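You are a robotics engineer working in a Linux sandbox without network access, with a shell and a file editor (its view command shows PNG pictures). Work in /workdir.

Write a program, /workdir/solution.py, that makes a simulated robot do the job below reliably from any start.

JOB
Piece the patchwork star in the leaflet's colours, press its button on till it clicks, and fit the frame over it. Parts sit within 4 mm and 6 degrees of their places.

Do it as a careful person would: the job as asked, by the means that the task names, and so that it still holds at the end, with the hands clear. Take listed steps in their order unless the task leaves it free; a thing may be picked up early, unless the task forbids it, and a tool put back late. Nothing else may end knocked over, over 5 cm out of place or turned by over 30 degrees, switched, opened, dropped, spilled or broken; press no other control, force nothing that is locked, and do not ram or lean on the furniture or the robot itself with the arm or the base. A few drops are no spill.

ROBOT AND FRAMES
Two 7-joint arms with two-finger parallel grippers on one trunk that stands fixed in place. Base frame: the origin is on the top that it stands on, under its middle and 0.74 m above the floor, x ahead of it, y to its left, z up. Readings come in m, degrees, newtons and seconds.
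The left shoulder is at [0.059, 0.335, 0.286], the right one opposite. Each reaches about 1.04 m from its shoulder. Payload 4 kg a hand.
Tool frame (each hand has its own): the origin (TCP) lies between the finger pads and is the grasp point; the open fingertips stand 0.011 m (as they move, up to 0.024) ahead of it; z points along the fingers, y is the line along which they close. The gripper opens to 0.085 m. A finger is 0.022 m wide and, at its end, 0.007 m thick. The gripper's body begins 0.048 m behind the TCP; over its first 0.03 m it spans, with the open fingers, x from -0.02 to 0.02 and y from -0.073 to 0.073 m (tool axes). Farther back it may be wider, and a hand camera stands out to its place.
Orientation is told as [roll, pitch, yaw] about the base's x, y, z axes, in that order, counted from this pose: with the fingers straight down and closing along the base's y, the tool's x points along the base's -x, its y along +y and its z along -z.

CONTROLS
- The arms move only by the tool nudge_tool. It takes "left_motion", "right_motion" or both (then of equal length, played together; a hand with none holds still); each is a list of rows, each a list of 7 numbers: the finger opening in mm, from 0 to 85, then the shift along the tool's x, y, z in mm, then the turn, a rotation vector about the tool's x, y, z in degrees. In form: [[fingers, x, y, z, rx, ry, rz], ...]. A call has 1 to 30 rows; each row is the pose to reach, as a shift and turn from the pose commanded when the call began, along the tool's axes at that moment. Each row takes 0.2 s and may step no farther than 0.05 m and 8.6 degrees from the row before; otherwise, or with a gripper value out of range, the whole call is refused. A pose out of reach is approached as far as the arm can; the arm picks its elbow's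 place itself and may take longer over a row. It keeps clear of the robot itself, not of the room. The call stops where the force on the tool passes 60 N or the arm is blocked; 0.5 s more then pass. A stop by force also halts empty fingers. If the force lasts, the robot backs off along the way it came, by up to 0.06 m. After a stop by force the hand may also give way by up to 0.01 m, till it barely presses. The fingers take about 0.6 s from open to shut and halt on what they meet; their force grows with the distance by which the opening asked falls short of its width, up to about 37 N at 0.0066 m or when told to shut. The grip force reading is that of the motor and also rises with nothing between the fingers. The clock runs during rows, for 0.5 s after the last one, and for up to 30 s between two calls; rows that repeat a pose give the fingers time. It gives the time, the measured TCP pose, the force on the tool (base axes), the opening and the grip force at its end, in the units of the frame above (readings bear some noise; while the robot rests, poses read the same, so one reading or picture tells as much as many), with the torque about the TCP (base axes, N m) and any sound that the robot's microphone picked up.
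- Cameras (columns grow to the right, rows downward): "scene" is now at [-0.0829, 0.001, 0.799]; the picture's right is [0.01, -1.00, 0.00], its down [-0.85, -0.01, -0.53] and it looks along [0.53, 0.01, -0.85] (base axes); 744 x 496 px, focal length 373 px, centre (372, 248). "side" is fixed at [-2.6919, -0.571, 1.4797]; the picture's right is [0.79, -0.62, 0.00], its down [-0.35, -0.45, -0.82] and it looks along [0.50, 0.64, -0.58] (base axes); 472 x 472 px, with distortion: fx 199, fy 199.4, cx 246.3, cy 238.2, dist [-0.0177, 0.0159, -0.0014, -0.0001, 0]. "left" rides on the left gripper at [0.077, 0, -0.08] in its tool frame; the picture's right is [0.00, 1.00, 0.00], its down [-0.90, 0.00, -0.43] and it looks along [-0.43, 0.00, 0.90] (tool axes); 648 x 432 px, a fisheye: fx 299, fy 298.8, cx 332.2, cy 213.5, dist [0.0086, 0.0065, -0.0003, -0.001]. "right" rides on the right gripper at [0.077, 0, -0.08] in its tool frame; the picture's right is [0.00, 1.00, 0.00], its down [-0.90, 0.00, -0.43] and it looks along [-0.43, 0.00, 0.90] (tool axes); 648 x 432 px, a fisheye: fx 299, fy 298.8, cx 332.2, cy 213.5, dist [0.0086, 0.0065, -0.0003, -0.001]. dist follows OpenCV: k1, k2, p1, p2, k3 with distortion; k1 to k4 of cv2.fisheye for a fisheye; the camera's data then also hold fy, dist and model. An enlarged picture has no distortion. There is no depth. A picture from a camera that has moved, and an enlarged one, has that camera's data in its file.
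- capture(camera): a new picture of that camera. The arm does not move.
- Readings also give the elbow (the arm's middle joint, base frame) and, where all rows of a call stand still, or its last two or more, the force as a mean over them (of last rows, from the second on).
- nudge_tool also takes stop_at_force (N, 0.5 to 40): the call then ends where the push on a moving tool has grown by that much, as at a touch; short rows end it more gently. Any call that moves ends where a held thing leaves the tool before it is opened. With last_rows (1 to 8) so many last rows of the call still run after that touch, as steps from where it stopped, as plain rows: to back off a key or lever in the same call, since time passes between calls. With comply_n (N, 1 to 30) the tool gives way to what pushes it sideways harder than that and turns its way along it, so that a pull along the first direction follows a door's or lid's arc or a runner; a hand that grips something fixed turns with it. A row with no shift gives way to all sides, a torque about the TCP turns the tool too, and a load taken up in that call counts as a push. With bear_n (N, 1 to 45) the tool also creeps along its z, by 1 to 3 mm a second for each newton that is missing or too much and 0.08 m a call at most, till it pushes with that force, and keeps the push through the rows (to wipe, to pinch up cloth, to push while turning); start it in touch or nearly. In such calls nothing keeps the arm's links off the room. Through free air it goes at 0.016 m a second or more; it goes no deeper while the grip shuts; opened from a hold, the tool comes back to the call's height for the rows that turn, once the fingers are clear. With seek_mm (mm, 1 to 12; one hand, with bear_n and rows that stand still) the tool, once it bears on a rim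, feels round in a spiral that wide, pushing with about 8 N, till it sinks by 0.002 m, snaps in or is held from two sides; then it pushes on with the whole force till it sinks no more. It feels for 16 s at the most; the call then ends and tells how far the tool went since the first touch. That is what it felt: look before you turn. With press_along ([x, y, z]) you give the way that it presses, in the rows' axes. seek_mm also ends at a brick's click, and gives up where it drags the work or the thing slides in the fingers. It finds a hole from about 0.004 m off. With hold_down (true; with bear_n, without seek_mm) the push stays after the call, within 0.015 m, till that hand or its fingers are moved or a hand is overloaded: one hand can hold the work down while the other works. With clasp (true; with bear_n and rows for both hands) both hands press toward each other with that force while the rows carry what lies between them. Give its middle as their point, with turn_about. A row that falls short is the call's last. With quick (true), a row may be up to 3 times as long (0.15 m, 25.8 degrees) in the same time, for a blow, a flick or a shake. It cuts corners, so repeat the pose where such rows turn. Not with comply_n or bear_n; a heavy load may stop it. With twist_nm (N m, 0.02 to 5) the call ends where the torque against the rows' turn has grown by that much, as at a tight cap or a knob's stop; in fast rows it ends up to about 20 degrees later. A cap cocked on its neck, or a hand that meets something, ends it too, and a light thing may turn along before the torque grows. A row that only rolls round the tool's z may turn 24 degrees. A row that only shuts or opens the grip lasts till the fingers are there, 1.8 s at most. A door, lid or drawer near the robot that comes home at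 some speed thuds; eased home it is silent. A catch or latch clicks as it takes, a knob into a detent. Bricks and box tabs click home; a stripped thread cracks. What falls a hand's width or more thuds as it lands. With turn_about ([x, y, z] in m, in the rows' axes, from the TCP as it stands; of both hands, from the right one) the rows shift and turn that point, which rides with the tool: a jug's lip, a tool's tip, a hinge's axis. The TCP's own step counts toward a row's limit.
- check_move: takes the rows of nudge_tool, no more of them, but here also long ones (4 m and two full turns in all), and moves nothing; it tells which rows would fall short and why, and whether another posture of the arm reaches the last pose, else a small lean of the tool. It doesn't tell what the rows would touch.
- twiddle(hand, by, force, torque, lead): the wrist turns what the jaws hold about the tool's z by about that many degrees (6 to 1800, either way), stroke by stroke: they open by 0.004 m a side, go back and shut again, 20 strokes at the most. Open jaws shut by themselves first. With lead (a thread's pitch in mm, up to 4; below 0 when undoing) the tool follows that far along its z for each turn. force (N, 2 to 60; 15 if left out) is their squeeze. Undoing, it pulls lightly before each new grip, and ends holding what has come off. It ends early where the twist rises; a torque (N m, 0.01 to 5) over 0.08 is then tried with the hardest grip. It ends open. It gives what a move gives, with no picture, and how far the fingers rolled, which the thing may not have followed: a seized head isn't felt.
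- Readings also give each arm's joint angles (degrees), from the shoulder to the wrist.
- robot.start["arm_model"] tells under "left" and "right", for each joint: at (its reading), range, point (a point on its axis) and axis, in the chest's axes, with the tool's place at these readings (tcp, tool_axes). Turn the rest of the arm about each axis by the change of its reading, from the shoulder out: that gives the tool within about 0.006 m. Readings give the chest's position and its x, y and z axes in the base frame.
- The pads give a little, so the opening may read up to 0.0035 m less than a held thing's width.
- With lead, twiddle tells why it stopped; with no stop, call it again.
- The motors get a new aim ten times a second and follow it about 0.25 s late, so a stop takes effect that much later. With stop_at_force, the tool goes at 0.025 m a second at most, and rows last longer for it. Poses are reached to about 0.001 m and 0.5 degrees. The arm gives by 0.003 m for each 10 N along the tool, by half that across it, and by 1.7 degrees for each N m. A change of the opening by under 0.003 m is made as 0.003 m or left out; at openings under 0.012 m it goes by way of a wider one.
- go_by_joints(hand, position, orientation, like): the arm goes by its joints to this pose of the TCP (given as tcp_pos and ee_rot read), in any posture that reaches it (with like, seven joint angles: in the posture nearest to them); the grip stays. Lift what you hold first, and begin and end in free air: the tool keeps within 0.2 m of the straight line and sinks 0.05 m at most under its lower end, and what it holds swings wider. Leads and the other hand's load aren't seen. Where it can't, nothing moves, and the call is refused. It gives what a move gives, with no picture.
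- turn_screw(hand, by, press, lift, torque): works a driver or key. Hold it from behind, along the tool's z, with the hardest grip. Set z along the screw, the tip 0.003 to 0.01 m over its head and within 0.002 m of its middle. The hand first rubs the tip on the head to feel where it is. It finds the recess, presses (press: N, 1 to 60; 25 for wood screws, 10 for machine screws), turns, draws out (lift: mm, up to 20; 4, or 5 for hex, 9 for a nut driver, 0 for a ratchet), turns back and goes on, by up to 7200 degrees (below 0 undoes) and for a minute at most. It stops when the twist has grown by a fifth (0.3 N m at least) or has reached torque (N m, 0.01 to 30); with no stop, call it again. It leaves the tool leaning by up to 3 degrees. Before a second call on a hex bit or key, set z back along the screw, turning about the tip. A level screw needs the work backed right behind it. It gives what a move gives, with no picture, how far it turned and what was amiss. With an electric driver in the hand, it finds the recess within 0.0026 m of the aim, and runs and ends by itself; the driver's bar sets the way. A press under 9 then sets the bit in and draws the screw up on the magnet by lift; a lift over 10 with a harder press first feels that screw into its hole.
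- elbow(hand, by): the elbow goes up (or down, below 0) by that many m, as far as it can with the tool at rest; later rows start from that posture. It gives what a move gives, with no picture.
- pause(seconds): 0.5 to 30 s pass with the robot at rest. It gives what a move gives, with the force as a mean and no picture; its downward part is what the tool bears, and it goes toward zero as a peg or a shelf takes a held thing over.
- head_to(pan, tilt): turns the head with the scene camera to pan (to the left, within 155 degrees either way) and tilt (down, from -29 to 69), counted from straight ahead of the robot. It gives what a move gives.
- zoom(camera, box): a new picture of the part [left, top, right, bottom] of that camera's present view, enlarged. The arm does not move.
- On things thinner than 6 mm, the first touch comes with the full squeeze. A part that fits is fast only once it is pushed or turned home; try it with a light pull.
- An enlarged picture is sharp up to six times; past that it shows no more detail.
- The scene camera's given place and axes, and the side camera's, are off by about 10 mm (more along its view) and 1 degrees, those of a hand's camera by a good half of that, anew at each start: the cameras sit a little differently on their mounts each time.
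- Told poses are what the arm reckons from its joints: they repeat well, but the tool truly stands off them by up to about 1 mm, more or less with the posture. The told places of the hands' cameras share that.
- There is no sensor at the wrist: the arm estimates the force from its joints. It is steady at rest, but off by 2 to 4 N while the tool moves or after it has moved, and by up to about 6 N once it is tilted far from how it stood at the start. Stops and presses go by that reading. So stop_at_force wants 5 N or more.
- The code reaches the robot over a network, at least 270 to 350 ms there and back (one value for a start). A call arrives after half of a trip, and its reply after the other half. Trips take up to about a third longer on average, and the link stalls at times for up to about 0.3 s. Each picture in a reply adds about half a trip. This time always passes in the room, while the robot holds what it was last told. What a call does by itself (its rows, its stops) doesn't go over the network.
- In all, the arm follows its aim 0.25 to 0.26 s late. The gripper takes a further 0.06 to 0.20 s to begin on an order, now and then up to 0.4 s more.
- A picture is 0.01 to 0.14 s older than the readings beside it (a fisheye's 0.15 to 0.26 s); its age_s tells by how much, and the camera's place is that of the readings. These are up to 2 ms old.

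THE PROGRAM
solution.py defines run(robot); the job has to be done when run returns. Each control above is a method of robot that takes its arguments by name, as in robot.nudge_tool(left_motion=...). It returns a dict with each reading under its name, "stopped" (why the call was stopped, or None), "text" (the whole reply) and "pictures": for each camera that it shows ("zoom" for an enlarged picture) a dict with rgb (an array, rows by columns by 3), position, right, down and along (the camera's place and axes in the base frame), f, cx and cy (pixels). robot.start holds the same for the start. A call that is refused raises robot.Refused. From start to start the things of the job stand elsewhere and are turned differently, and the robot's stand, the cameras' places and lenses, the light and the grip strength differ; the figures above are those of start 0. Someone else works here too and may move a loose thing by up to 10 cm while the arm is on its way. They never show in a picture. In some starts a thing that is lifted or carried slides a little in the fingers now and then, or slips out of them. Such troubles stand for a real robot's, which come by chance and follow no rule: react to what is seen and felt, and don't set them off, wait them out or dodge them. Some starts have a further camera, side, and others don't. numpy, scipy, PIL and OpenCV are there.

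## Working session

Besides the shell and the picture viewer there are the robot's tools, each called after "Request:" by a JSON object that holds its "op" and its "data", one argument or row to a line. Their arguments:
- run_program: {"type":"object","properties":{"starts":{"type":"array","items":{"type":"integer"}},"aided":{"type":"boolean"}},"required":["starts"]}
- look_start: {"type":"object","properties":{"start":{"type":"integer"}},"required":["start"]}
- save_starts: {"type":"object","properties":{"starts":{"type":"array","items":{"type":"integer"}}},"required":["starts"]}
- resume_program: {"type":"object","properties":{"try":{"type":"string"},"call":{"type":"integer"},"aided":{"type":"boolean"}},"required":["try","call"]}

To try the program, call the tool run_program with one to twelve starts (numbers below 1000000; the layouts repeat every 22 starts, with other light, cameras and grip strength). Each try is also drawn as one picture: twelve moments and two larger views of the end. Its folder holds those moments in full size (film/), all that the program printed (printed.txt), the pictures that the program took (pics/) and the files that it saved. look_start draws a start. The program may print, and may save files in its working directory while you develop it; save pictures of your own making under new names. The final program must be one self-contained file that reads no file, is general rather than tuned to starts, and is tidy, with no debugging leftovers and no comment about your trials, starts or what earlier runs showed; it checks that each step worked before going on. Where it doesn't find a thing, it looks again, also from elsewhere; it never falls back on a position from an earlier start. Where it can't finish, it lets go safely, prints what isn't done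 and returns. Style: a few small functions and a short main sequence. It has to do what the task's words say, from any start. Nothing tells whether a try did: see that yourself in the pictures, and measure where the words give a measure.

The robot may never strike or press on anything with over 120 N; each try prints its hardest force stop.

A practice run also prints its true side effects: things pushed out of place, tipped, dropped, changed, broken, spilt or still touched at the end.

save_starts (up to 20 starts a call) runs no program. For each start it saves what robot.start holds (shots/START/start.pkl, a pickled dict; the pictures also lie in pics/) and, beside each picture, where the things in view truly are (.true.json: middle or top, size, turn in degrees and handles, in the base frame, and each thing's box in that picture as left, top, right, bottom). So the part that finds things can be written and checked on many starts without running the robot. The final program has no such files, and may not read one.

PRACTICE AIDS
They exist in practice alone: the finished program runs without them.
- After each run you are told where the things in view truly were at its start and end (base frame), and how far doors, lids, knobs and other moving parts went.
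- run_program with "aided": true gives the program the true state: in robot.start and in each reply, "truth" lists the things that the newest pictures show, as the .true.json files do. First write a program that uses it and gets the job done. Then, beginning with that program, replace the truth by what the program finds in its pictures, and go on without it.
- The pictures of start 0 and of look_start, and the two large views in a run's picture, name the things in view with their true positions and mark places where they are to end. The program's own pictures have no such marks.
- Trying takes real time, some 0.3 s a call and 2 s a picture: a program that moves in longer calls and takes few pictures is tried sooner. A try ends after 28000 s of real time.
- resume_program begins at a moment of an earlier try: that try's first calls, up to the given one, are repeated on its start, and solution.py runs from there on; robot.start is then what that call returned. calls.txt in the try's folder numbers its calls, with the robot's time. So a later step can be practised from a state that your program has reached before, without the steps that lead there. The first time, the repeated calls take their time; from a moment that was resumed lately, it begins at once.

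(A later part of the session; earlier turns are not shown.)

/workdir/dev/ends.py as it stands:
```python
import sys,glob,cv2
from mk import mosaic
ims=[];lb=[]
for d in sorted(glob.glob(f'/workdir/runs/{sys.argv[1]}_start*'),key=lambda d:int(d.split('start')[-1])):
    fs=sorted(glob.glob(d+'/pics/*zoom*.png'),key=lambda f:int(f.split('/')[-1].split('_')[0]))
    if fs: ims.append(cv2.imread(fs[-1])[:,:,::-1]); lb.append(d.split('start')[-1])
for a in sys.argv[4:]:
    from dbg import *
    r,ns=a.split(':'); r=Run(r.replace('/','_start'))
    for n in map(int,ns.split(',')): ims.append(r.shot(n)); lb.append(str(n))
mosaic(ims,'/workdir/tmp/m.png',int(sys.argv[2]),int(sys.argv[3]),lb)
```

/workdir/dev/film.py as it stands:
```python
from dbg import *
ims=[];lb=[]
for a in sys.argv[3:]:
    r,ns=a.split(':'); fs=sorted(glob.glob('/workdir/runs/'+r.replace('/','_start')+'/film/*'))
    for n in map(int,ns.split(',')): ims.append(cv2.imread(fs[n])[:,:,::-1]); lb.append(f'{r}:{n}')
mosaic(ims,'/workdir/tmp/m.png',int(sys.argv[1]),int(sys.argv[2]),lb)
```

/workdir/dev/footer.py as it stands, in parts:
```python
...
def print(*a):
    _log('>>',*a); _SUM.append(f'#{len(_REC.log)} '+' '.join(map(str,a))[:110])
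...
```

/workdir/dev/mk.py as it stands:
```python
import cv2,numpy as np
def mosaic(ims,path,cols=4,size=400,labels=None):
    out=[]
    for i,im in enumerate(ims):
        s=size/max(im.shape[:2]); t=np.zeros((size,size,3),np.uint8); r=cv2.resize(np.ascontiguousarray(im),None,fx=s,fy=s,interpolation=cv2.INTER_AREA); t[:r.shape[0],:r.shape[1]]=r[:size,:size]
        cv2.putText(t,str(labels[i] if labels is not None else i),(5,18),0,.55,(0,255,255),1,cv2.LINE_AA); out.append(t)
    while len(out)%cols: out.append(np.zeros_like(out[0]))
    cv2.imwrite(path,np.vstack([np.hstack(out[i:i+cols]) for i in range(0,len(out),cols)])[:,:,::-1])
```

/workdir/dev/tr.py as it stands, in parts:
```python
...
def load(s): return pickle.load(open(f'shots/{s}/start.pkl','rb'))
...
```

Request:
{"op": "run_program", "data": {
  "starts": [3005,3006,3007,3008,3009,3010,3011,3012,3013,3014,3015,3016]
}}

```text
start 3005: the program ran to its end; ended at 548 s after 289 calls; force stops 0; side effects: none; picture: runs/043_start3005/film.png
truly, at the start (base frame, m): cream square patch middle [0.127, -0.12, 0.019], turned 45.0 degrees; cream square patch middle [0.184, -0.064, 0.019], turned 45.0 degrees; cream square patch middle [0.24, -0.007, 0.019], turned 45.0 degrees; cream square patch middle [0.297, 0.049, 0.019], turned 45.0 degrees; pink triangle patch middle [0.715, 0.104, 0.019], turned 45.0 degrees; pink triangle patch middle [0.763, 0.152, 0.019], turned 45.0 degrees; pink triangle patch middle [0.811, 0.2, 0.019], turned 45.0 degrees; pink triangle patch middle [0.859, 0.248, 0.019], turned 45.0 degrees; red diamond patch middle [0.35, -0.227, 0.019], turned 135.0 degrees; blue diamond patch middle [0.209, -0.187, 0.019], turned 135.0 degrees; orange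 diamond patch middle [0.361, -0.035, 0.019], turned 135.0 degrees; green diamond patch middle [0.401, -0.176, 0.019], turned 135.0 degrees; red diamond patch middle [0.31, -0.086, 0.019], turned 135.0 degrees; blue diamond patch middle [0.452, -0.125, 0.019], turned 135.0 degrees; orange diamond patch middle [0.299, -0.278, 0.019], turned 135.0 degrees; green diamond patch middle [0.26, -0.136, 0.019], turned 135.0 degrees
truly, at the end (base frame, m): cream square patch middle [0.563, 0.088, 0.031], turned 135.0 degrees; cream square patch middle [0.478, 0.003, 0.031], turned 45.0 degrees; cream square patch middle [0.392, 0.089, 0.031], turned 45.0 degrees; cream square patch middle [0.477, 0.175, 0.031], turned 45.0 degrees; pink triangle patch middle [0.527, 0.136, 0.031], turned 45.0 degrees; pink triangle patch middle [0.429, 0.136, 0.031], turned 135.0 degrees; pink triangle patch middle [0.43, 0.04, 0.031], turned -135.0 degrees; pink triangle patch middle [0.525, 0.04, 0.031], turned -45.0 degrees; red diamond patch middle [0.46, 0.047, 0.031], turned 67.0 degrees; blue diamond patch middle [0.496, 0.046, 0.031], turned 112.0 degrees; orange diamond patch middle [0.436, 0.107, 0.031], turned 158.0 degrees; green diamond patch middle [0.435, 0.072, 0.031], turned -158.0 degrees; red diamond patch middle [0.496, 0.132, 0.031], turned -112.0 degrees; blue diamond patch middle [0.46, 0.132, 0.031], turned 113.0 degrees; orange diamond patch middle [0.521, 0.071, 0.031], turned 157.0 degrees; green diamond patch middle [0.52, 0.107, 0.031], turned -157.0 degrees

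start 3006: the simulator could not run this start; take another

start 3007: the program ran to its end; ended at 984 s after 461 calls; force stops 0; side effects: none; picture: runs/043_start3007/film.png
truly, at the start (base frame, m): cream square patch middle [0.127, -0.12, 0.019], turned 45.0 degrees; cream square patch middle [0.184, -0.064, 0.019], turned 45.0 degrees; cream square patch middle [0.24, -0.007, 0.019], turned 45.0 degrees; cream square patch middle [0.297, 0.049, 0.019], turned 45.0 degrees; pink triangle patch middle [0.715, 0.104, 0.019], turned 45.0 degrees; pink triangle patch middle [0.763, 0.152, 0.019], turned 45.0 degrees; pink triangle patch middle [0.811, 0.2, 0.019], turned 45.0 degrees; pink triangle patch middle [0.859, 0.248, 0.019], turned 45.0 degrees; red diamond patch middle [0.35, -0.227, 0.019], turned 135.0 degrees; blue diamond patch middle [0.209, -0.187, 0.019], turned 135.0 degrees; orange diamond patch middle [0.361, -0.035, 0.019], turned 135.0 degrees; green diamond patch middle [0.401, -0.176, 0.019], turned 135.0 degrees; red diamond patch middle [0.31, -0.086, 0.019], turned 135.0 degrees; blue diamond patch middle [0.452, -0.125, 0.019], turned 135.0 degrees; orange diamond patch middle [0.299, -0.278, 0.019], turned 135.0 degrees; green diamond patch middle [0.26, -0.136, 0.019], turned 135.0 degrees
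truly, at the end (base frame, m): cream square patch middle [0.563, 0.089, 0.031], turned 136.0 degrees; cream square patch middle [0.478, 0.003, 0.031], turned 45.0 degrees; cream square patch middle [0.391, 0.088, 0.031], turned 45.0 degrees; cream square patch middle [0.477, 0.174, 0.031], turned 45.0 degrees; pink triangle patch middle [0.526, 0.136, 0.031], turned 44.0 degrees; pink triangle patch middle [0.429, 0.136, 0.031], turned 135.0 degrees; pink triangle patch middle [0.431, 0.039, 0.031], turned -135.0 degrees; pink triangle patch middle [0.526, 0.041, 0.031], turned -45.0 degrees; red diamond patch middle [0.46, 0.046, 0.031], turned 68.0 degrees; blue diamond patch middle [0.495, 0.046, 0.031], turned 113.0 degrees; orange diamond patch middle [0.434, 0.106, 0.031], turned 158.0 degrees; green diamond patch middle [0.434, 0.07, 0.031], turned -158.0 degrees; red diamond patch middle [0.495, 0.132, 0.031], turned -113.0 degrees; blue diamond patch middle [0.46, 0.13, 0.031], turned 113.0 degrees; orange diamond patch middle [0.519, 0.071, 0.031], turned 158.0 degrees; green diamond patch middle [0.519, 0.107, 0.031], turned -158.0 degrees
Trouble: the fingers have missed the cream square
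Trouble: the fingers have missed the cream square
Trouble: the cream square has slipped out
Trouble: the red diamond has slipped out

start 3008: the program ran to its end; ended at 571 s after 310 calls; force stops 0; side effects: none; picture: runs/043_start3008/film.png
truly, at the start (base frame, m): cream square patch middle [0.127, -0.12, 0.019], turned 45.0 degrees; cream square patch middle [0.184, -0.064, 0.019], turned 45.0 degrees; cream square patch middle [0.24, -0.007, 0.019], turned 45.0 degrees; cream square patch middle [0.297, 0.049, 0.019], turned 45.0 degrees; pink triangle patch middle [0.715, 0.104, 0.019], turned 45.0 degrees; pink triangle patch middle [0.763, 0.152, 0.019], turned 45.0 degrees; pink triangle patch middle [0.811, 0.2, 0.019], turned 45.0 degrees; pink triangle patch middle [0.859, 0.248, 0.019], turned 45.0 degrees; red diamond patch middle [0.35, -0.227, 0.019], turned 135.0 degrees; blue diamond patch middle [0.209, -0.187, 0.019], turned 135.0 degrees; orange diamond patch middle [0.361, -0.035, 0.019], turned 135.0 degrees; green diamond patch middle [0.401, -0.176, 0.019], turned 135.0 degrees; red diamond patch middle [0.31, -0.086, 0.019], turned 135.0 degrees; blue diamond patch middle [0.452, -0.125, 0.019], turned 135.0 degrees; orange diamond patch middle [0.299, -0.278, 0.019], turned 135.0 degrees; green diamond patch middle [0.26, -0.136, 0.019], turned 135.0 degrees
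truly, at the end (base frame, m): cream square patch middle [0.563, 0.089, 0.031], turned 135.0 degrees; cream square patch middle [0.478, 0.003, 0.031], turned 45.0 degrees; cream square patch middle [0.392, 0.089, 0.031], turned 45.0 degrees; cream square patch middle [0.477, 0.174, 0.031], turned 45.0 degrees; pink triangle patch middle [0.525, 0.136, 0.031], turned 45.0 degrees; pink triangle patch middle [0.43, 0.137, 0.031], turned 135.0 degrees; pink triangle patch middle [0.43, 0.041, 0.031], turned -134.0 degrees; pink triangle patch middle [0.526, 0.042, 0.031], turned -44.0 degrees; red diamond patch middle [0.461, 0.046, 0.031], turned 67.0 degrees; blue diamond patch middle [0.496, 0.047, 0.031], turned 113.0 degrees; orange diamond patch middle [0.434, 0.108, 0.031], turned 158.0 degrees; green diamond patch middle [0.435, 0.072, 0.031], turned -156.0 degrees; red diamond patch middle [0.496, 0.132, 0.031], turned -112.0 degrees; blue diamond patch middle [0.46, 0.132, 0.031], turned 113.0 degrees; orange diamond patch middle [0.52, 0.072, 0.031], turned 158.0 degrees; green diamond patch middle [0.521, 0.106, 0.031], turned -157.0 degrees

start 3009: the program ran to its end; ended at 655 s after 337 calls; force stops 0; side effects: none; picture: runs/043_start3009/film.png
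truly, at the start (base frame, m): cream square patch middle [0.127, -0.12, 0.019], turned 45.0 degrees; cream square patch middle [0.184, -0.064, 0.019], turned 45.0 degrees; cream square patch middle [0.24, -0.007, 0.019], turned 45.0 degrees; cream square patch middle [0.297, 0.049, 0.019], turned 45.0 degrees; pink triangle patch middle [0.715, 0.104, 0.019], turned 45.0 degrees; pink triangle patch middle [0.763, 0.152, 0.019], turned 45.0 degrees; pink triangle patch middle [0.811, 0.2, 0.019], turned 45.0 degrees; pink triangle patch middle [0.859, 0.248, 0.019], turned 45.0 degrees; red diamond patch middle [0.35, -0.227, 0.019], turned 135.0 degrees; blue diamond patch middle [0.209, -0.187, 0.019], turned 135.0 degrees; orange diamond patch middle [0.361, -0.035, 0.019], turned 135.0 degrees; green diamond patch middle [0.401, -0.176, 0.019], turned 135.0 degrees; red diamond patch middle [0.31, -0.086, 0.019], turned 135.0 degrees; blue diamond patch middle [0.452, -0.125, 0.019], turned 135.0 degrees; orange diamond patch middle [0.299, -0.278, 0.019], turned 135.0 degrees; green diamond patch middle [0.26, -0.136, 0.019], turned 135.0 degrees
truly, at the end (base frame, m): cream square patch middle [0.563, 0.089, 0.031], turned 135.0 degrees; cream square patch middle [0.479, 0.003, 0.031], turned 45.0 degrees; cream square patch middle [0.392, 0.088, 0.031], turned 45.0 degrees; cream square patch middle [0.477, 0.175, 0.031], turned 45.0 degrees; pink triangle patch middle [0.525, 0.136, 0.031], turned 46.0 degrees; pink triangle patch middle [0.43, 0.136, 0.031], turned 135.0 degrees; pink triangle patch middle [0.429, 0.04, 0.031], turned -135.0 degrees; pink triangle patch middle [0.526, 0.04, 0.031], turned -45.0 degrees; red diamond patch middle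 [0.46, 0.046, 0.031], turned 67.0 degrees; blue diamond patch middle [0.495, 0.046, 0.031], turned 113.0 degrees; orange diamond patch middle [0.435, 0.105, 0.031], turned 158.0 degrees; green diamond patch middle [0.434, 0.07, 0.031], turned -157.0 degrees; red diamond patch middle [0.495, 0.131, 0.031], turned -112.0 degrees; blue diamond patch middle [0.461, 0.131, 0.031], turned 112.0 degrees; orange diamond patch middle [0.521, 0.071, 0.031], turned 157.0 degrees; green diamond patch middle [0.519, 0.106, 0.031], turned -157.0 degrees
Trouble: the fingers have missed the pink triangle

start 3010: the program ran to its end; ended at 587 s after 305 calls; force stops 0; side effects: none; picture: runs/043_start3010/film.png
truly, at the start (base frame, m): cream square patch middle [0.127, -0.12, 0.019], turned 45.0 degrees; cream square patch middle [0.184, -0.064, 0.019], turned 45.0 degrees; cream square patch middle [0.24, -0.007, 0.019], turned 45.0 degrees; cream square patch middle [0.297, 0.049, 0.019], turned 45.0 degrees; pink triangle patch middle [0.715, 0.104, 0.019], turned 45.0 degrees; pink triangle patch middle [0.763, 0.152, 0.019], turned 45.0 degrees; pink triangle patch middle [0.811, 0.2, 0.019], turned 45.0 degrees; pink triangle patch middle [0.859, 0.248, 0.019], turned 45.0 degrees; red diamond patch middle [0.35, -0.227, 0.019], turned 135.0 degrees; blue diamond patch middle [0.209, -0.187, 0.019], turned 135.0 degrees; orange diamond patch middle [0.361, -0.035, 0.019], turned 135.0 degrees; green diamond patch middle [0.401, -0.176, 0.019], turned 135.0 degrees; red diamond patch middle [0.31, -0.086, 0.019], turned 135.0 degrees; blue diamond patch middle [0.452, -0.125, 0.019], turned 135.0 degrees; orange diamond patch middle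 [0.299, -0.278, 0.019], turned 135.0 degrees; green diamond patch middle [0.26, -0.136, 0.019], turned 135.0 degrees
truly, at the end (base frame, m): cream square patch middle [0.562, 0.088, 0.031], turned 135.0 degrees; cream square patch middle [0.477, 0.002, 0.031], turned 45.0 degrees; cream square patch middle [0.392, 0.088, 0.031], turned 46.0 degrees; cream square patch middle [0.478, 0.174, 0.031], turned 45.0 degrees; pink triangle patch middle [0.525, 0.137, 0.031], turned 45.0 degrees; pink triangle patch middle [0.43, 0.136, 0.031], turned 135.0 degrees; pink triangle patch middle [0.43, 0.04, 0.031], turned -135.0 degrees; pink triangle patch middle [0.526, 0.04, 0.031], turned -45.0 degrees; red diamond patch middle [0.459, 0.044, 0.031], turned 68.0 degrees; blue diamond patch middle [0.495, 0.046, 0.031], turned 113.0 degrees; orange diamond patch middle [0.436, 0.106, 0.031], turned 157.0 degrees; green diamond patch middle [0.434, 0.071, 0.031], turned -157.0 degrees; red diamond patch middle [0.495, 0.131, 0.031], turned -113.0 degrees; blue diamond patch middle [0.46, 0.131, 0.031], turned 112.0 degrees; orange diamond patch middle [0.52, 0.07, 0.031], turned 158.0 degrees; green diamond patch middle [0.519, 0.107, 0.031], turned -157.0 degrees

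start 3011: the program ran to its end; ended at 684 s after 341 calls; force stops 0; side effects: none; picture: runs/043_start3011/film.png
truly, at the start (base frame, m): cream square patch middle [0.425, -0.445, 0.019], turned 90.0 degrees; cream square patch middle [0.425, -0.365, 0.019], turned 90.0 degrees; cream square patch middle [0.425, -0.285, 0.019], turned 90.0 degrees; cream square patch middle [0.425, -0.205, 0.019], turned 90.0 degrees; pink triangle patch middle [0.682, 0.129, 0.019], turned 90.0 degrees; pink triangle patch middle [0.682, 0.197, 0.019], turned 90.0 degrees; pink triangle patch middle [0.682, 0.265, 0.019], turned 90.0 degrees; pink triangle patch middle [0.682, 0.333, 0.019], turned 90.0 degrees; red diamond patch middle [0.658, -0.363, 0.019], turned 180.0 degrees; blue diamond patch middle [0.53, -0.435, 0.019], turned 180.0 degrees; orange diamond patch middle [0.53, -0.219, 0.019], turned 180.0 degrees; green diamond patch middle [0.658, -0.291, 0.019], turned 180.0 degrees; red diamond patch middle [0.53, -0.291, 0.019], turned 180.0 degrees; blue diamond patch middle [0.658, -0.219, 0.019], turned 180.0 degrees; orange diamond patch middle [0.658, -0.435, 0.019], turned 180.0 degrees; green diamond patch middle [0.53, -0.363, 0.019], turned 180.0 degrees
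truly, at the end (base frame, m): cream square patch middle [0.586, 0.011, 0.031], turned 179.0 degrees; cream square patch middle [0.586, -0.111, 0.031], turned 90.0 degrees; cream square patch middle [0.465, -0.11, 0.031], turned 90.0 degrees; cream square patch middle [0.465, 0.011, 0.031], turned 90.0 degrees; pink triangle patch middle [0.526, 0.018, 0.031], turned 90.0 degrees; pink triangle patch middle [0.457, -0.05, 0.031], turned -180.0 degrees; pink triangle patch middle [0.526, -0.117, 0.031], turned -90.0 degrees; pink triangle patch middle [0.593, -0.049, 0.031], turned -1.0 degrees; red diamond patch middle [0.543, -0.093, 0.031], turned -67.0 degrees; blue diamond patch middle [0.567, -0.068, 0.031], turned 157.0 degrees; orange diamond patch middle [0.482, -0.067, 0.031], turned -158.0 degrees; green diamond patch middle [0.508, -0.093, 0.031], turned -112.0 degrees; red diamond patch middle [0.508, -0.006, 0.031], turned -68.0 degrees; blue diamond patch middle [0.483, -0.032, 0.031], turned 158.0 degrees; orange diamond patch middle [0.568, -0.032, 0.031], turned -158.0 degrees; green diamond patch middle [0.543, -0.008, 0.031], turned -113.0 degrees
Trouble: the orange diamond has slipped out
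Trouble: the brown frame has slipped out

start 3012: the program ran to its end; ended at 611 s after 329 calls; force stops 0; side effects: none; picture: runs/043_start3012/film.png
truly, at the start (base frame, m): cream square patch middle [0.127, -0.12, 0.019], turned 45.0 degrees; cream square patch middle [0.184, -0.064, 0.019], turned 45.0 degrees; cream square patch middle [0.24, -0.007, 0.019], turned 45.0 degrees; cream square patch middle [0.297, 0.049, 0.019], turned 45.0 degrees; pink triangle patch middle [0.715, 0.104, 0.019], turned 45.0 degrees; pink triangle patch middle [0.763, 0.152, 0.019], turned 45.0 degrees; pink triangle patch middle [0.811, 0.2, 0.019], turned 45.0 degrees; pink triangle patch middle [0.859, 0.248, 0.019], turned 45.0 degrees; red diamond patch middle [0.35, -0.227, 0.019], turned 135.0 degrees; blue diamond patch middle [0.209, -0.187, 0.019], turned 135.0 degrees; orange diamond patch middle [0.361, -0.035, 0.019], turned 135.0 degrees; green diamond patch middle [0.401, -0.176, 0.019], turned 135.0 degrees; red diamond patch middle [0.31, -0.086, 0.019], turned 135.0 degrees; blue diamond patch middle [0.452, -0.125, 0.019], turned 135.0 degrees; orange diamond patch middle [0.299, -0.278, 0.019], turned 135.0 degrees; green diamond patch middle [0.26, -0.136, 0.019], turned 135.0 degrees
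truly, at the end (base frame, m): cream square patch middle [0.563, 0.088, 0.031], turned 134.0 degrees; cream square patch middle [0.478, 0.003, 0.031], turned 45.0 degrees; cream square patch middle [0.392, 0.089, 0.031], turned 45.0 degrees; cream square patch middle [0.478, 0.174, 0.031], turned 45.0 degrees; pink triangle patch middle [0.526, 0.137, 0.031], turned 45.0 degrees; pink triangle patch middle [0.429, 0.136, 0.031], turned 135.0 degrees; pink triangle patch middle [0.43, 0.04, 0.031], turned -135.0 degrees; pink triangle patch middle [0.526, 0.041, 0.031], turned -45.0 degrees; red diamond patch middle [0.46, 0.045, 0.031], turned 67.0 degrees; blue diamond patch middle [0.496, 0.046, 0.031], turned 113.0 degrees; orange diamond patch middle [0.436, 0.106, 0.031], turned 157.0 degrees; green diamond patch middle [0.435, 0.071, 0.031], turned -158.0 degrees; red diamond patch middle [0.495, 0.131, 0.031], turned -113.0 degrees; blue diamond patch middle [0.46, 0.131, 0.031], turned 112.0 degrees; orange diamond patch middle [0.521, 0.072, 0.031], turned 157.0 degrees; green diamond patch middle [0.52, 0.107, 0.031], turned -157.0 degrees

start 3013: the program ran to its end; ended at 627 s after 332 calls; force stops 0; side effects: none; picture: runs/043_start3013/film.png
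truly, at the start (base frame, m): cream square patch middle [0.127, -0.12, 0.019], turned 45.0 degrees; cream square patch middle [0.184, -0.064, 0.019], turned 45.0 degrees; cream square patch middle [0.24, -0.007, 0.019], turned 45.0 degrees; cream square patch middle [0.297, 0.049, 0.019], turned 45.0 degrees; pink triangle patch middle [0.715, 0.104, 0.019], turned 45.0 degrees; pink triangle patch middle [0.763, 0.152, 0.019], turned 45.0 degrees; pink triangle patch middle [0.811, 0.2, 0.019], turned 45.0 degrees; pink triangle patch middle [0.859, 0.248, 0.019], turned 45.0 degrees; red diamond patch middle [0.35, -0.227, 0.019], turned 135.0 degrees; blue diamond patch middle [0.209, -0.187, 0.019], turned 135.0 degrees; orange diamond patch middle [0.361, -0.035, 0.019], turned 135.0 degrees; green diamond patch middle [0.401, -0.176, 0.019], turned 135.0 degrees; red diamond patch middle [0.31, -0.086, 0.019], turned 135.0 degrees; blue diamond patch middle [0.452, -0.125, 0.019], turned 135.0 degrees; orange diamond patch middle [0.299, -0.278, 0.019], turned 135.0 degrees; green diamond patch middle [0.26, -0.136, 0.019], turned 135.0 degrees
truly, at the end (base frame, m): cream square patch middle [0.563, 0.089, 0.031], turned 135.0 degrees; cream square patch middle [0.478, 0.003, 0.031], turned 45.0 degrees; cream square patch middle [0.392, 0.088, 0.031], turned 45.0 degrees; cream square patch middle [0.477, 0.174, 0.031], turned 45.0 degrees; pink triangle patch middle [0.525, 0.136, 0.031], turned 45.0 degrees; pink triangle patch middle [0.428, 0.135, 0.031], turned 134.0 degrees; pink triangle patch middle [0.43, 0.04, 0.031], turned -136.0 degrees; pink triangle patch middle [0.526, 0.041, 0.031], turned -45.0 degrees; red diamond patch middle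 [0.46, 0.046, 0.031], turned 68.0 degrees; blue diamond patch middle [0.496, 0.047, 0.031], turned 113.0 degrees; orange diamond patch middle [0.435, 0.106, 0.031], turned 158.0 degrees; green diamond patch middle [0.435, 0.071, 0.031], turned -157.0 degrees; red diamond patch middle [0.495, 0.131, 0.031], turned -112.0 degrees; blue diamond patch middle [0.46, 0.13, 0.031], turned 112.0 degrees; orange diamond patch middle [0.52, 0.071, 0.031], turned 157.0 degrees; green diamond patch middle [0.52, 0.107, 0.031], turned -158.0 degrees
Trouble: the fingers have missed the red diamond

start 3014: the program ran to its end; ended at 862 s after 413 calls; force stops 0; side effects: none; picture: runs/043_start3014/film.png
truly, at the start (base frame, m): cream square patch middle [0.127, -0.12, 0.019], turned 45.0 degrees; cream square patch middle [0.184, -0.064, 0.019], turned 45.0 degrees; cream square patch middle [0.24, -0.007, 0.019], turned 45.0 degrees; cream square patch middle [0.297, 0.049, 0.019], turned 45.0 degrees; pink triangle patch middle [0.715, 0.104, 0.019], turned 45.0 degrees; pink triangle patch middle [0.763, 0.152, 0.019], turned 45.0 degrees; pink triangle patch middle [0.811, 0.2, 0.019], turned 45.0 degrees; pink triangle patch middle [0.859, 0.248, 0.019], turned 45.0 degrees; red diamond patch middle [0.35, -0.227, 0.019], turned 135.0 degrees; blue diamond patch middle [0.209, -0.187, 0.019], turned 135.0 degrees; orange diamond patch middle [0.361, -0.035, 0.019], turned 135.0 degrees; green diamond patch middle [0.401, -0.176, 0.019], turned 135.0 degrees; red diamond patch middle [0.31, -0.086, 0.019], turned 135.0 degrees; blue diamond patch middle [0.452, -0.125, 0.019], turned 135.0 degrees; orange diamond patch middle [0.299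, -0.278, 0.019], turned 135.0 degrees; green diamond patch middle [0.26, -0.136, 0.019], turned 135.0 degrees
truly, at the end (base frame, m): cream square patch middle [0.563, 0.088, 0.031], turned 135.0 degrees; cream square patch middle [0.479, 0.003, 0.031], turned 45.0 degrees; cream square patch middle [0.392, 0.089, 0.031], turned 45.0 degrees; cream square patch middle [0.478, 0.173, 0.031], turned 45.0 degrees; pink triangle patch middle [0.527, 0.136, 0.031], turned 45.0 degrees; pink triangle patch middle [0.428, 0.136, 0.031], turned 135.0 degrees; pink triangle patch middle [0.429, 0.041, 0.031], turned -135.0 degrees; pink triangle patch middle [0.526, 0.041, 0.031], turned -45.0 degrees; red diamond patch middle [0.459, 0.047, 0.031], turned 68.0 degrees; blue diamond patch middle [0.496, 0.046, 0.031], turned 112.0 degrees; orange diamond patch middle [0.435, 0.107, 0.031], turned 158.0 degrees; green diamond patch middle [0.434, 0.071, 0.031], turned -157.0 degrees; red diamond patch middle [0.496, 0.131, 0.031], turned -112.0 degrees; blue diamond patch middle [0.46, 0.131, 0.031], turned 114.0 degrees; orange diamond patch middle [0.52, 0.071, 0.031], turned 157.0 degrees; green diamond patch middle [0.52, 0.106, 0.031], turned -157.0 degrees
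Trouble: the fingers have missed the cream square
Trouble: the fingers have missed the cream square

start 3015: the program ran to its end; ended at 1106 s after 548 calls; force stops 0; side effects: none; picture: runs/043_start3015/film.png
truly, at the start (base frame, m): cream square patch middle [0.127, -0.12, 0.019], turned 45.0 degrees; cream square patch middle [0.184, -0.064, 0.019], turned 45.0 degrees; cream square patch middle [0.24, -0.007, 0.019], turned 45.0 degrees; cream square patch middle [0.297, 0.049, 0.019], turned 45.0 degrees; pink triangle patch middle [0.715, 0.104, 0.019], turned 45.0 degrees; pink triangle patch middle [0.763, 0.152, 0.019], turned 45.0 degrees; pink triangle patch middle [0.811, 0.2, 0.019], turned 45.0 degrees; pink triangle patch middle [0.859, 0.248, 0.019], turned 45.0 degrees; red diamond patch middle [0.35, -0.227, 0.019], turned 135.0 degrees; blue diamond patch middle [0.209, -0.187, 0.019], turned 135.0 degrees; orange diamond patch middle [0.361, -0.035, 0.019], turned 135.0 degrees; green diamond patch middle [0.401, -0.176, 0.019], turned 135.0 degrees; red diamond patch middle [0.31, -0.086, 0.019], turned 135.0 degrees; blue diamond patch middle [0.452, -0.125, 0.019], turned 135.0 degrees; orange diamond patch middle [0.299, -0.278, 0.019], turned 135.0 degrees; green diamond patch middle [0.26, -0.136, 0.019], turned 135.0 degrees
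truly, at the end (base frame, m): cream square patch middle [0.563, 0.088, 0.031], turned 135.0 degrees; cream square patch middle [0.477, 0.002, 0.031], turned 45.0 degrees; cream square patch middle [0.392, 0.088, 0.031], turned 46.0 degrees; cream square patch middle [0.478, 0.174, 0.031], turned 44.0 degrees; pink triangle patch middle [0.526, 0.136, 0.031], turned 45.0 degrees; pink triangle patch middle [0.428, 0.136, 0.031], turned 135.0 degrees; pink triangle patch middle [0.429, 0.041, 0.031], turned -135.0 degrees; pink triangle patch middle [0.526, 0.04, 0.031], turned -45.0 degrees; red diamond patch middle [0.46, 0.045, 0.031], turned -112.0 degrees; blue diamond patch middle [0.495, 0.045, 0.031], turned 112.0 degrees; orange diamond patch middle [0.435, 0.106, 0.031], turned 159.0 degrees; green diamond patch middle [0.435, 0.072, 0.031], turned -157.0 degrees; red diamond patch middle [0.496, 0.131, 0.031], turned -112.0 degrees; blue diamond patch middle [0.459, 0.132, 0.031], turned 113.0 degrees; orange diamond patch middle [0.52, 0.071, 0.031], turned 158.0 degrees; green diamond patch middle [0.52, 0.106, 0.031], turned -157.0 degrees
Trouble: the pink triangle has slipped out
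Trouble: the blue diamond has slipped out
Trouble: the fingers have missed the blue diamond
Trouble: the red diamond has slipped out
Trouble: the orange diamond has slipped out

start 3016: the program ran to its end; ended at 684 s after 345 calls; force stops 0; side effects: none; picture: runs/043_start3016/film.png
truly, at the start (base frame, m): cream square patch middle [0.425, -0.345, 0.019], turned 90.0 degrees; cream square patch middle [0.425, -0.265, 0.019], turned 90.0 degrees; cream square patch middle [0.425, -0.185, 0.019], turned 90.0 degrees; cream square patch middle [0.425, -0.105, 0.019], turned 90.0 degrees; pink triangle patch middle [0.682, 0.229, 0.019], turned 90.0 degrees; pink triangle patch middle [0.682, 0.297, 0.019], turned 90.0 degrees; pink triangle patch middle [0.682, 0.365, 0.019], turned 90.0 degrees; pink triangle patch middle [0.682, 0.433, 0.019], turned 90.0 degrees; red diamond patch middle [0.658, -0.263, 0.019], turned 180.0 degrees; blue diamond patch middle [0.53, -0.335, 0.019], turned 180.0 degrees; orange diamond patch middle [0.53, -0.119, 0.019], turned 180.0 degrees; green diamond patch middle [0.658, -0.191, 0.019], turned 180.0 degrees; red diamond patch middle [0.53, -0.191, 0.019], turned 180.0 degrees; blue diamond patch middle [0.658, -0.119, 0.019], turned 180.0 degrees; orange diamond patch middle [0.658, -0.335, 0.019], turned 180.0 degrees; green diamond patch middle [0.53, -0.263, 0.019], turned 180.0 degrees
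truly, at the end (base frame, m): cream square patch middle [0.587, 0.108, 0.031], turned 90.0 degrees; cream square patch middle [0.586, -0.012, 0.031], turned 90.0 degrees; cream square patch middle [0.465, -0.01, 0.031], turned 90.0 degrees; cream square patch middle [0.465, 0.11, 0.031], turned 90.0 degrees; pink triangle patch middle [0.525, 0.117, 0.031], turned 90.0 degrees; pink triangle patch middle [0.457, 0.049, 0.031], turned 180.0 degrees; pink triangle patch middle [0.526, -0.019, 0.031], turned -90.0 degrees; pink triangle patch middle [0.594, 0.049, 0.031], turned -1.0 degrees; red diamond patch middle [0.543, 0.006, 0.031], turned -68.0 degrees; blue diamond patch middle [0.569, 0.031, 0.031], turned 157.0 degrees; orange diamond patch middle [0.482, 0.032, 0.031], turned -157.0 degrees; green diamond patch middle [0.507, 0.007, 0.031], turned -111.0 degrees; red diamond patch middle [0.508, 0.092, 0.031], turned 112.0 degrees; blue diamond patch middle [0.483, 0.068, 0.031], turned 157.0 degrees; orange diamond patch middle [0.569, 0.066, 0.031], turned -157.0 degrees; green diamond patch middle [0.544, 0.092, 0.031], turned -112.0 degrees
Trouble: the green diamond has slipped out
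```

```bash
cd /workdir && ./py ends.py 043 4 400 && cp tmp/m.png tmp/m1.png && ./py film.py 4 400 043/3005:11 043/3007:11 043/3008:11 043/3009:11 043/3010:11 043/3011:11 043/3012:11 043/3013:11 043/3014:11 043/3015:11 043/3016:11
```

```text
(no output)
```

View /workdir/tmp/m1.png

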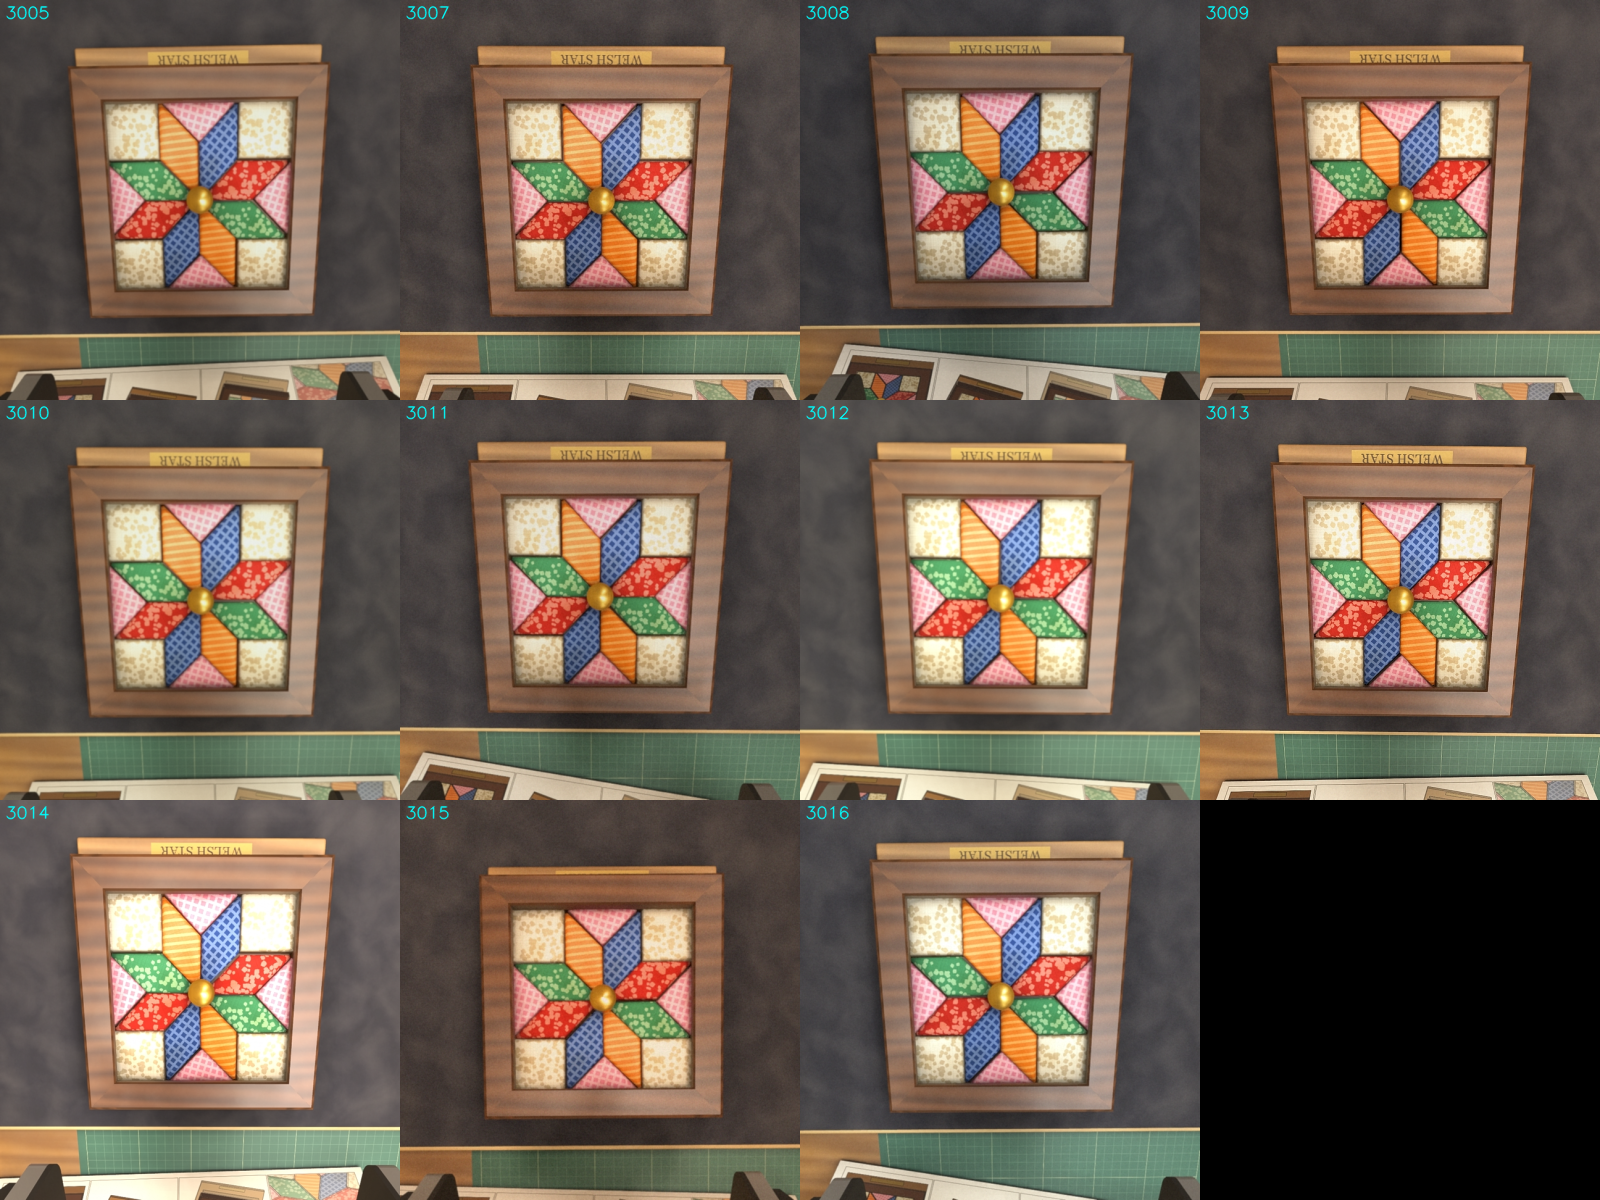

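View /workdir/tmp/m.png

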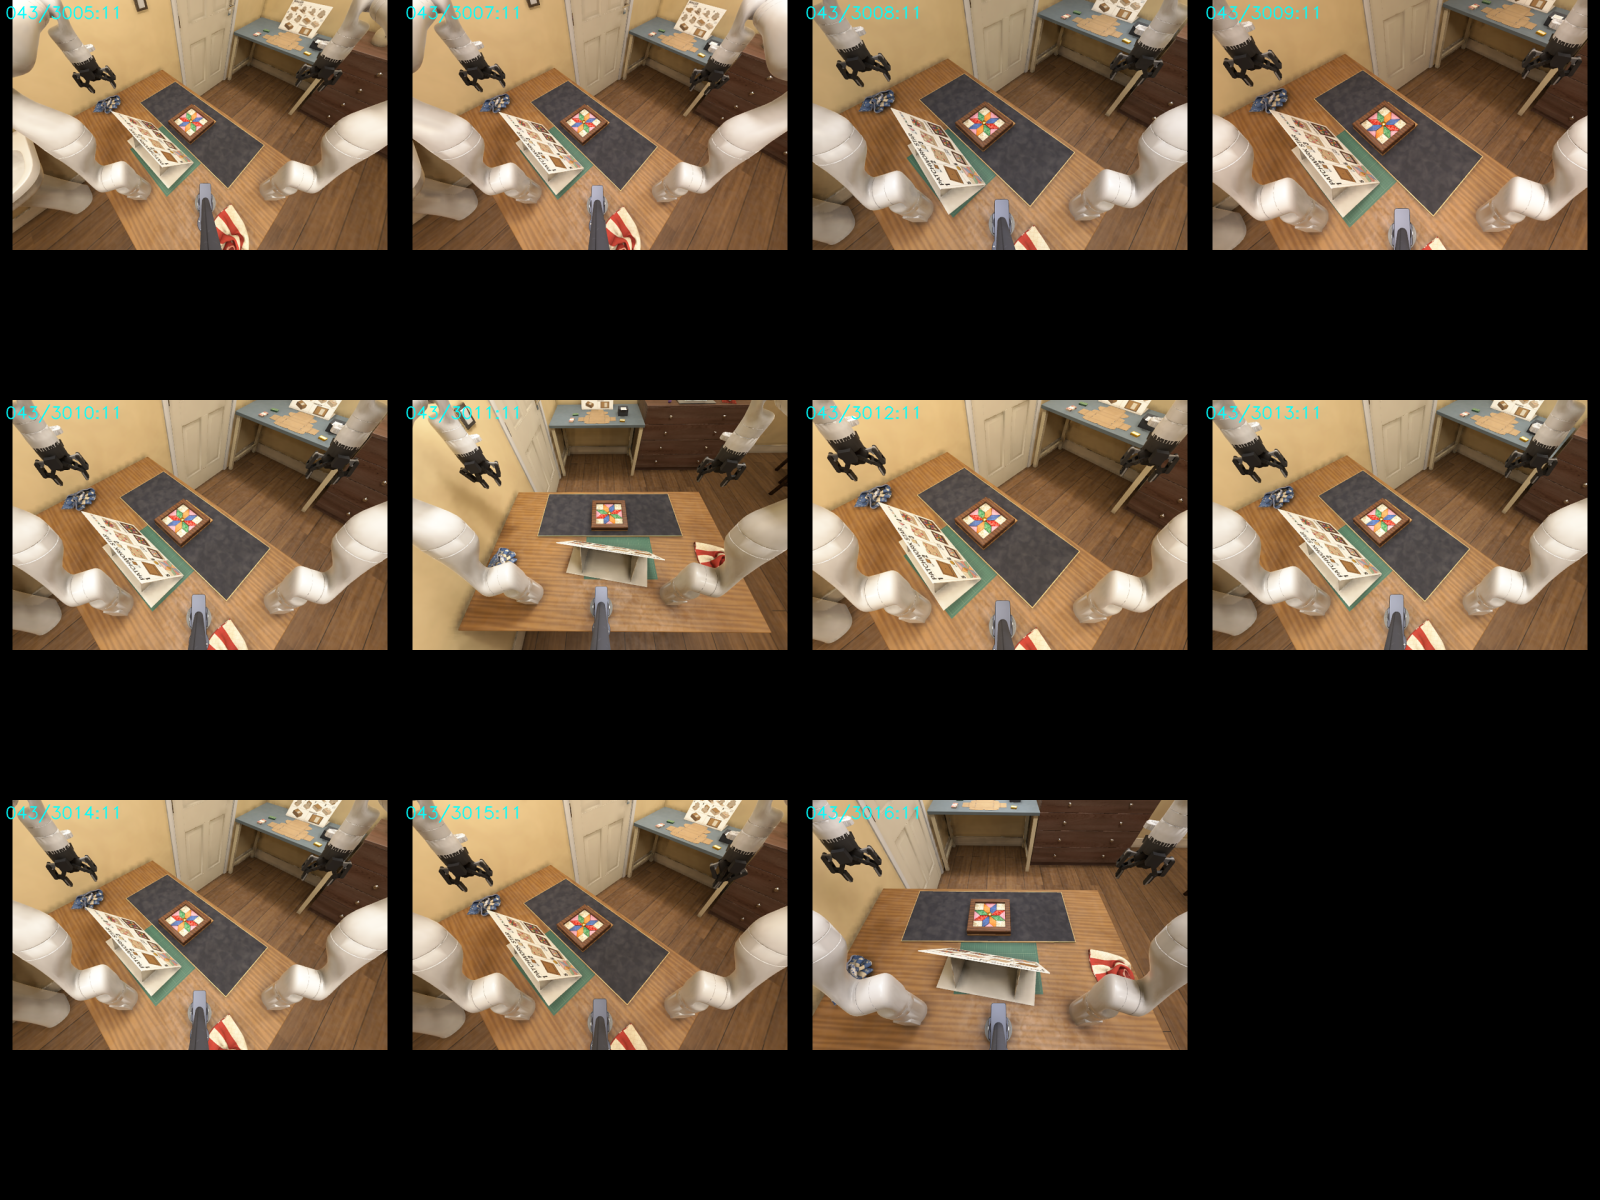

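```bash
cd /workdir; python3 - <<'E'
import glob,json,cv2,numpy as np
ims=[]
for s in (3014,3015,3012):
    d=f'runs/043_start{s}'
    f=sorted(glob.glob(d+'/pics/*_zoom.json'))[-1]; j=json.load(open(f)); print(s,{k:np.round(v,3).tolist() for k,v in j.items() if k in('position','along')} or j)
    im=cv2.imread(sorted(glob.glob(d+'/film/*'))[11]); h,w=im.shape[:2]; cx,cy=int(w*.462),int(h*.485); r=int(w*.1)
    ims.append(cv2.resize(im[cy-r:cy+r,cx-r:cx+r],(500,500),interpolation=cv2.INTER_CUBIC))
cv2.imwrite('tmp/m.png',np.hstack(ims))
E
cmp solution.py solution_042.py && cmp solution.py runs/043_start3015/solution.py && echo same file; head -22 solution.py; grep -n 'print(' solution.py; sed -n '/^def press/,/^def install/p' solution.py
```

```text
3014 {'position': [0.477, 0.088, 0.414], 'along': [-0.188, 0.186, -0.965]}
3015 {'position': [0.422, 0.143, 0.404], 'along': [-0.044, 0.043, -0.998]}
3012 {'position': [0.478, 0.088, 0.413], 'along': [-0.194, 0.184, -0.964]}
same file
"""Pieces the patchwork star, presses its button on and fits the frame.

Lengths are in mm, angles in degrees, poses are 4 x 4 matrices in the base frame. Each part is found by its colour
and outline, and then measured by fitting the edges of its model to a picture from the hand that works on it.
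"""
from contextlib import suppress
from dataclasses import dataclass
from functools import cached_property
from itertools import product

import cv2
import numpy as np
from numpy.linalg import inv, norm
from scipy.ndimage import gaussian_filter
from scipy.spatial import ConvexHull
from scipy.spatial.transform import Rotation
from scipy.stats.qmc import Halton


# ---------------------------------------------------------------- geometry

def pose(x=0.0, y=0.0, z=0.0, rx=0.0, ry=0.0, rz=0.0):
1448:            print("Trouble:", trouble)
1453:        print("Not done:", ", ".join(map(str, bench.missing())) or "the whole job")
def press(bench, button):
    """Presses on the button, harder and harder, till it is heard to click."""
    tool = fingers_on(bench, button)
    for depth in range(6, 43, 3):
        if bench.arm.move(raised(tool, -depth), stride=2) or bench.arm.clicked or bench.arm.force[2] > 50:
            break
    bench.arm.go(over(bench, tool))
    if not any(arm.clicked for arm in bench.arms):
        raise Trouble("the button has not clicked")


# ---------------------------------------------------------------- the job

def install(bench, place):
```

View /workdir/tmp/m.png

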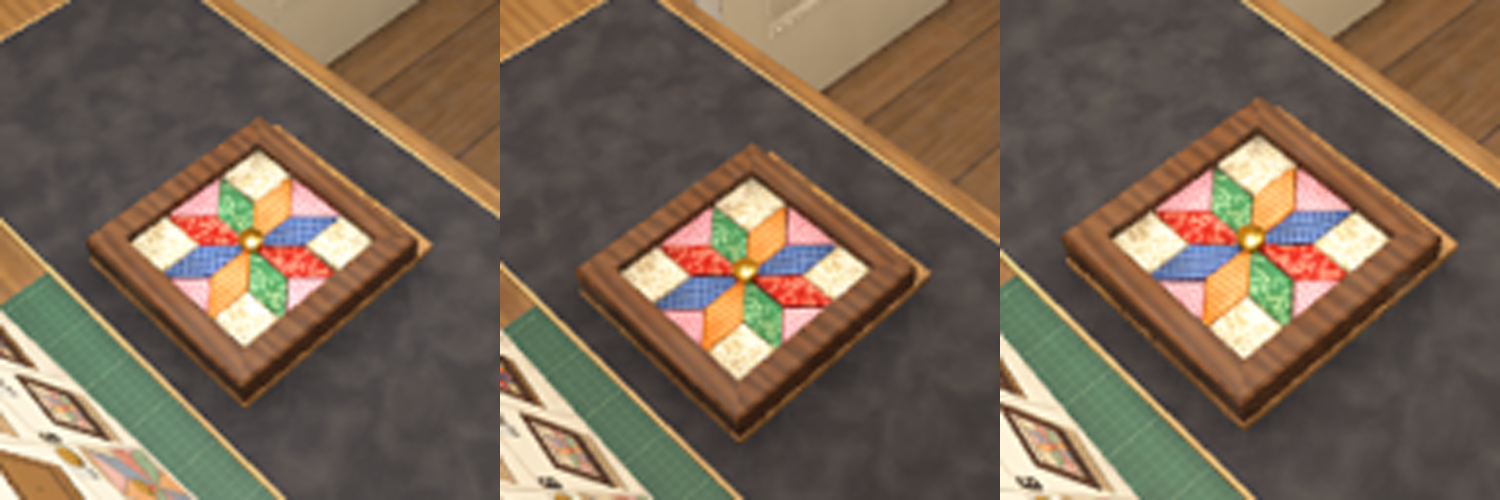

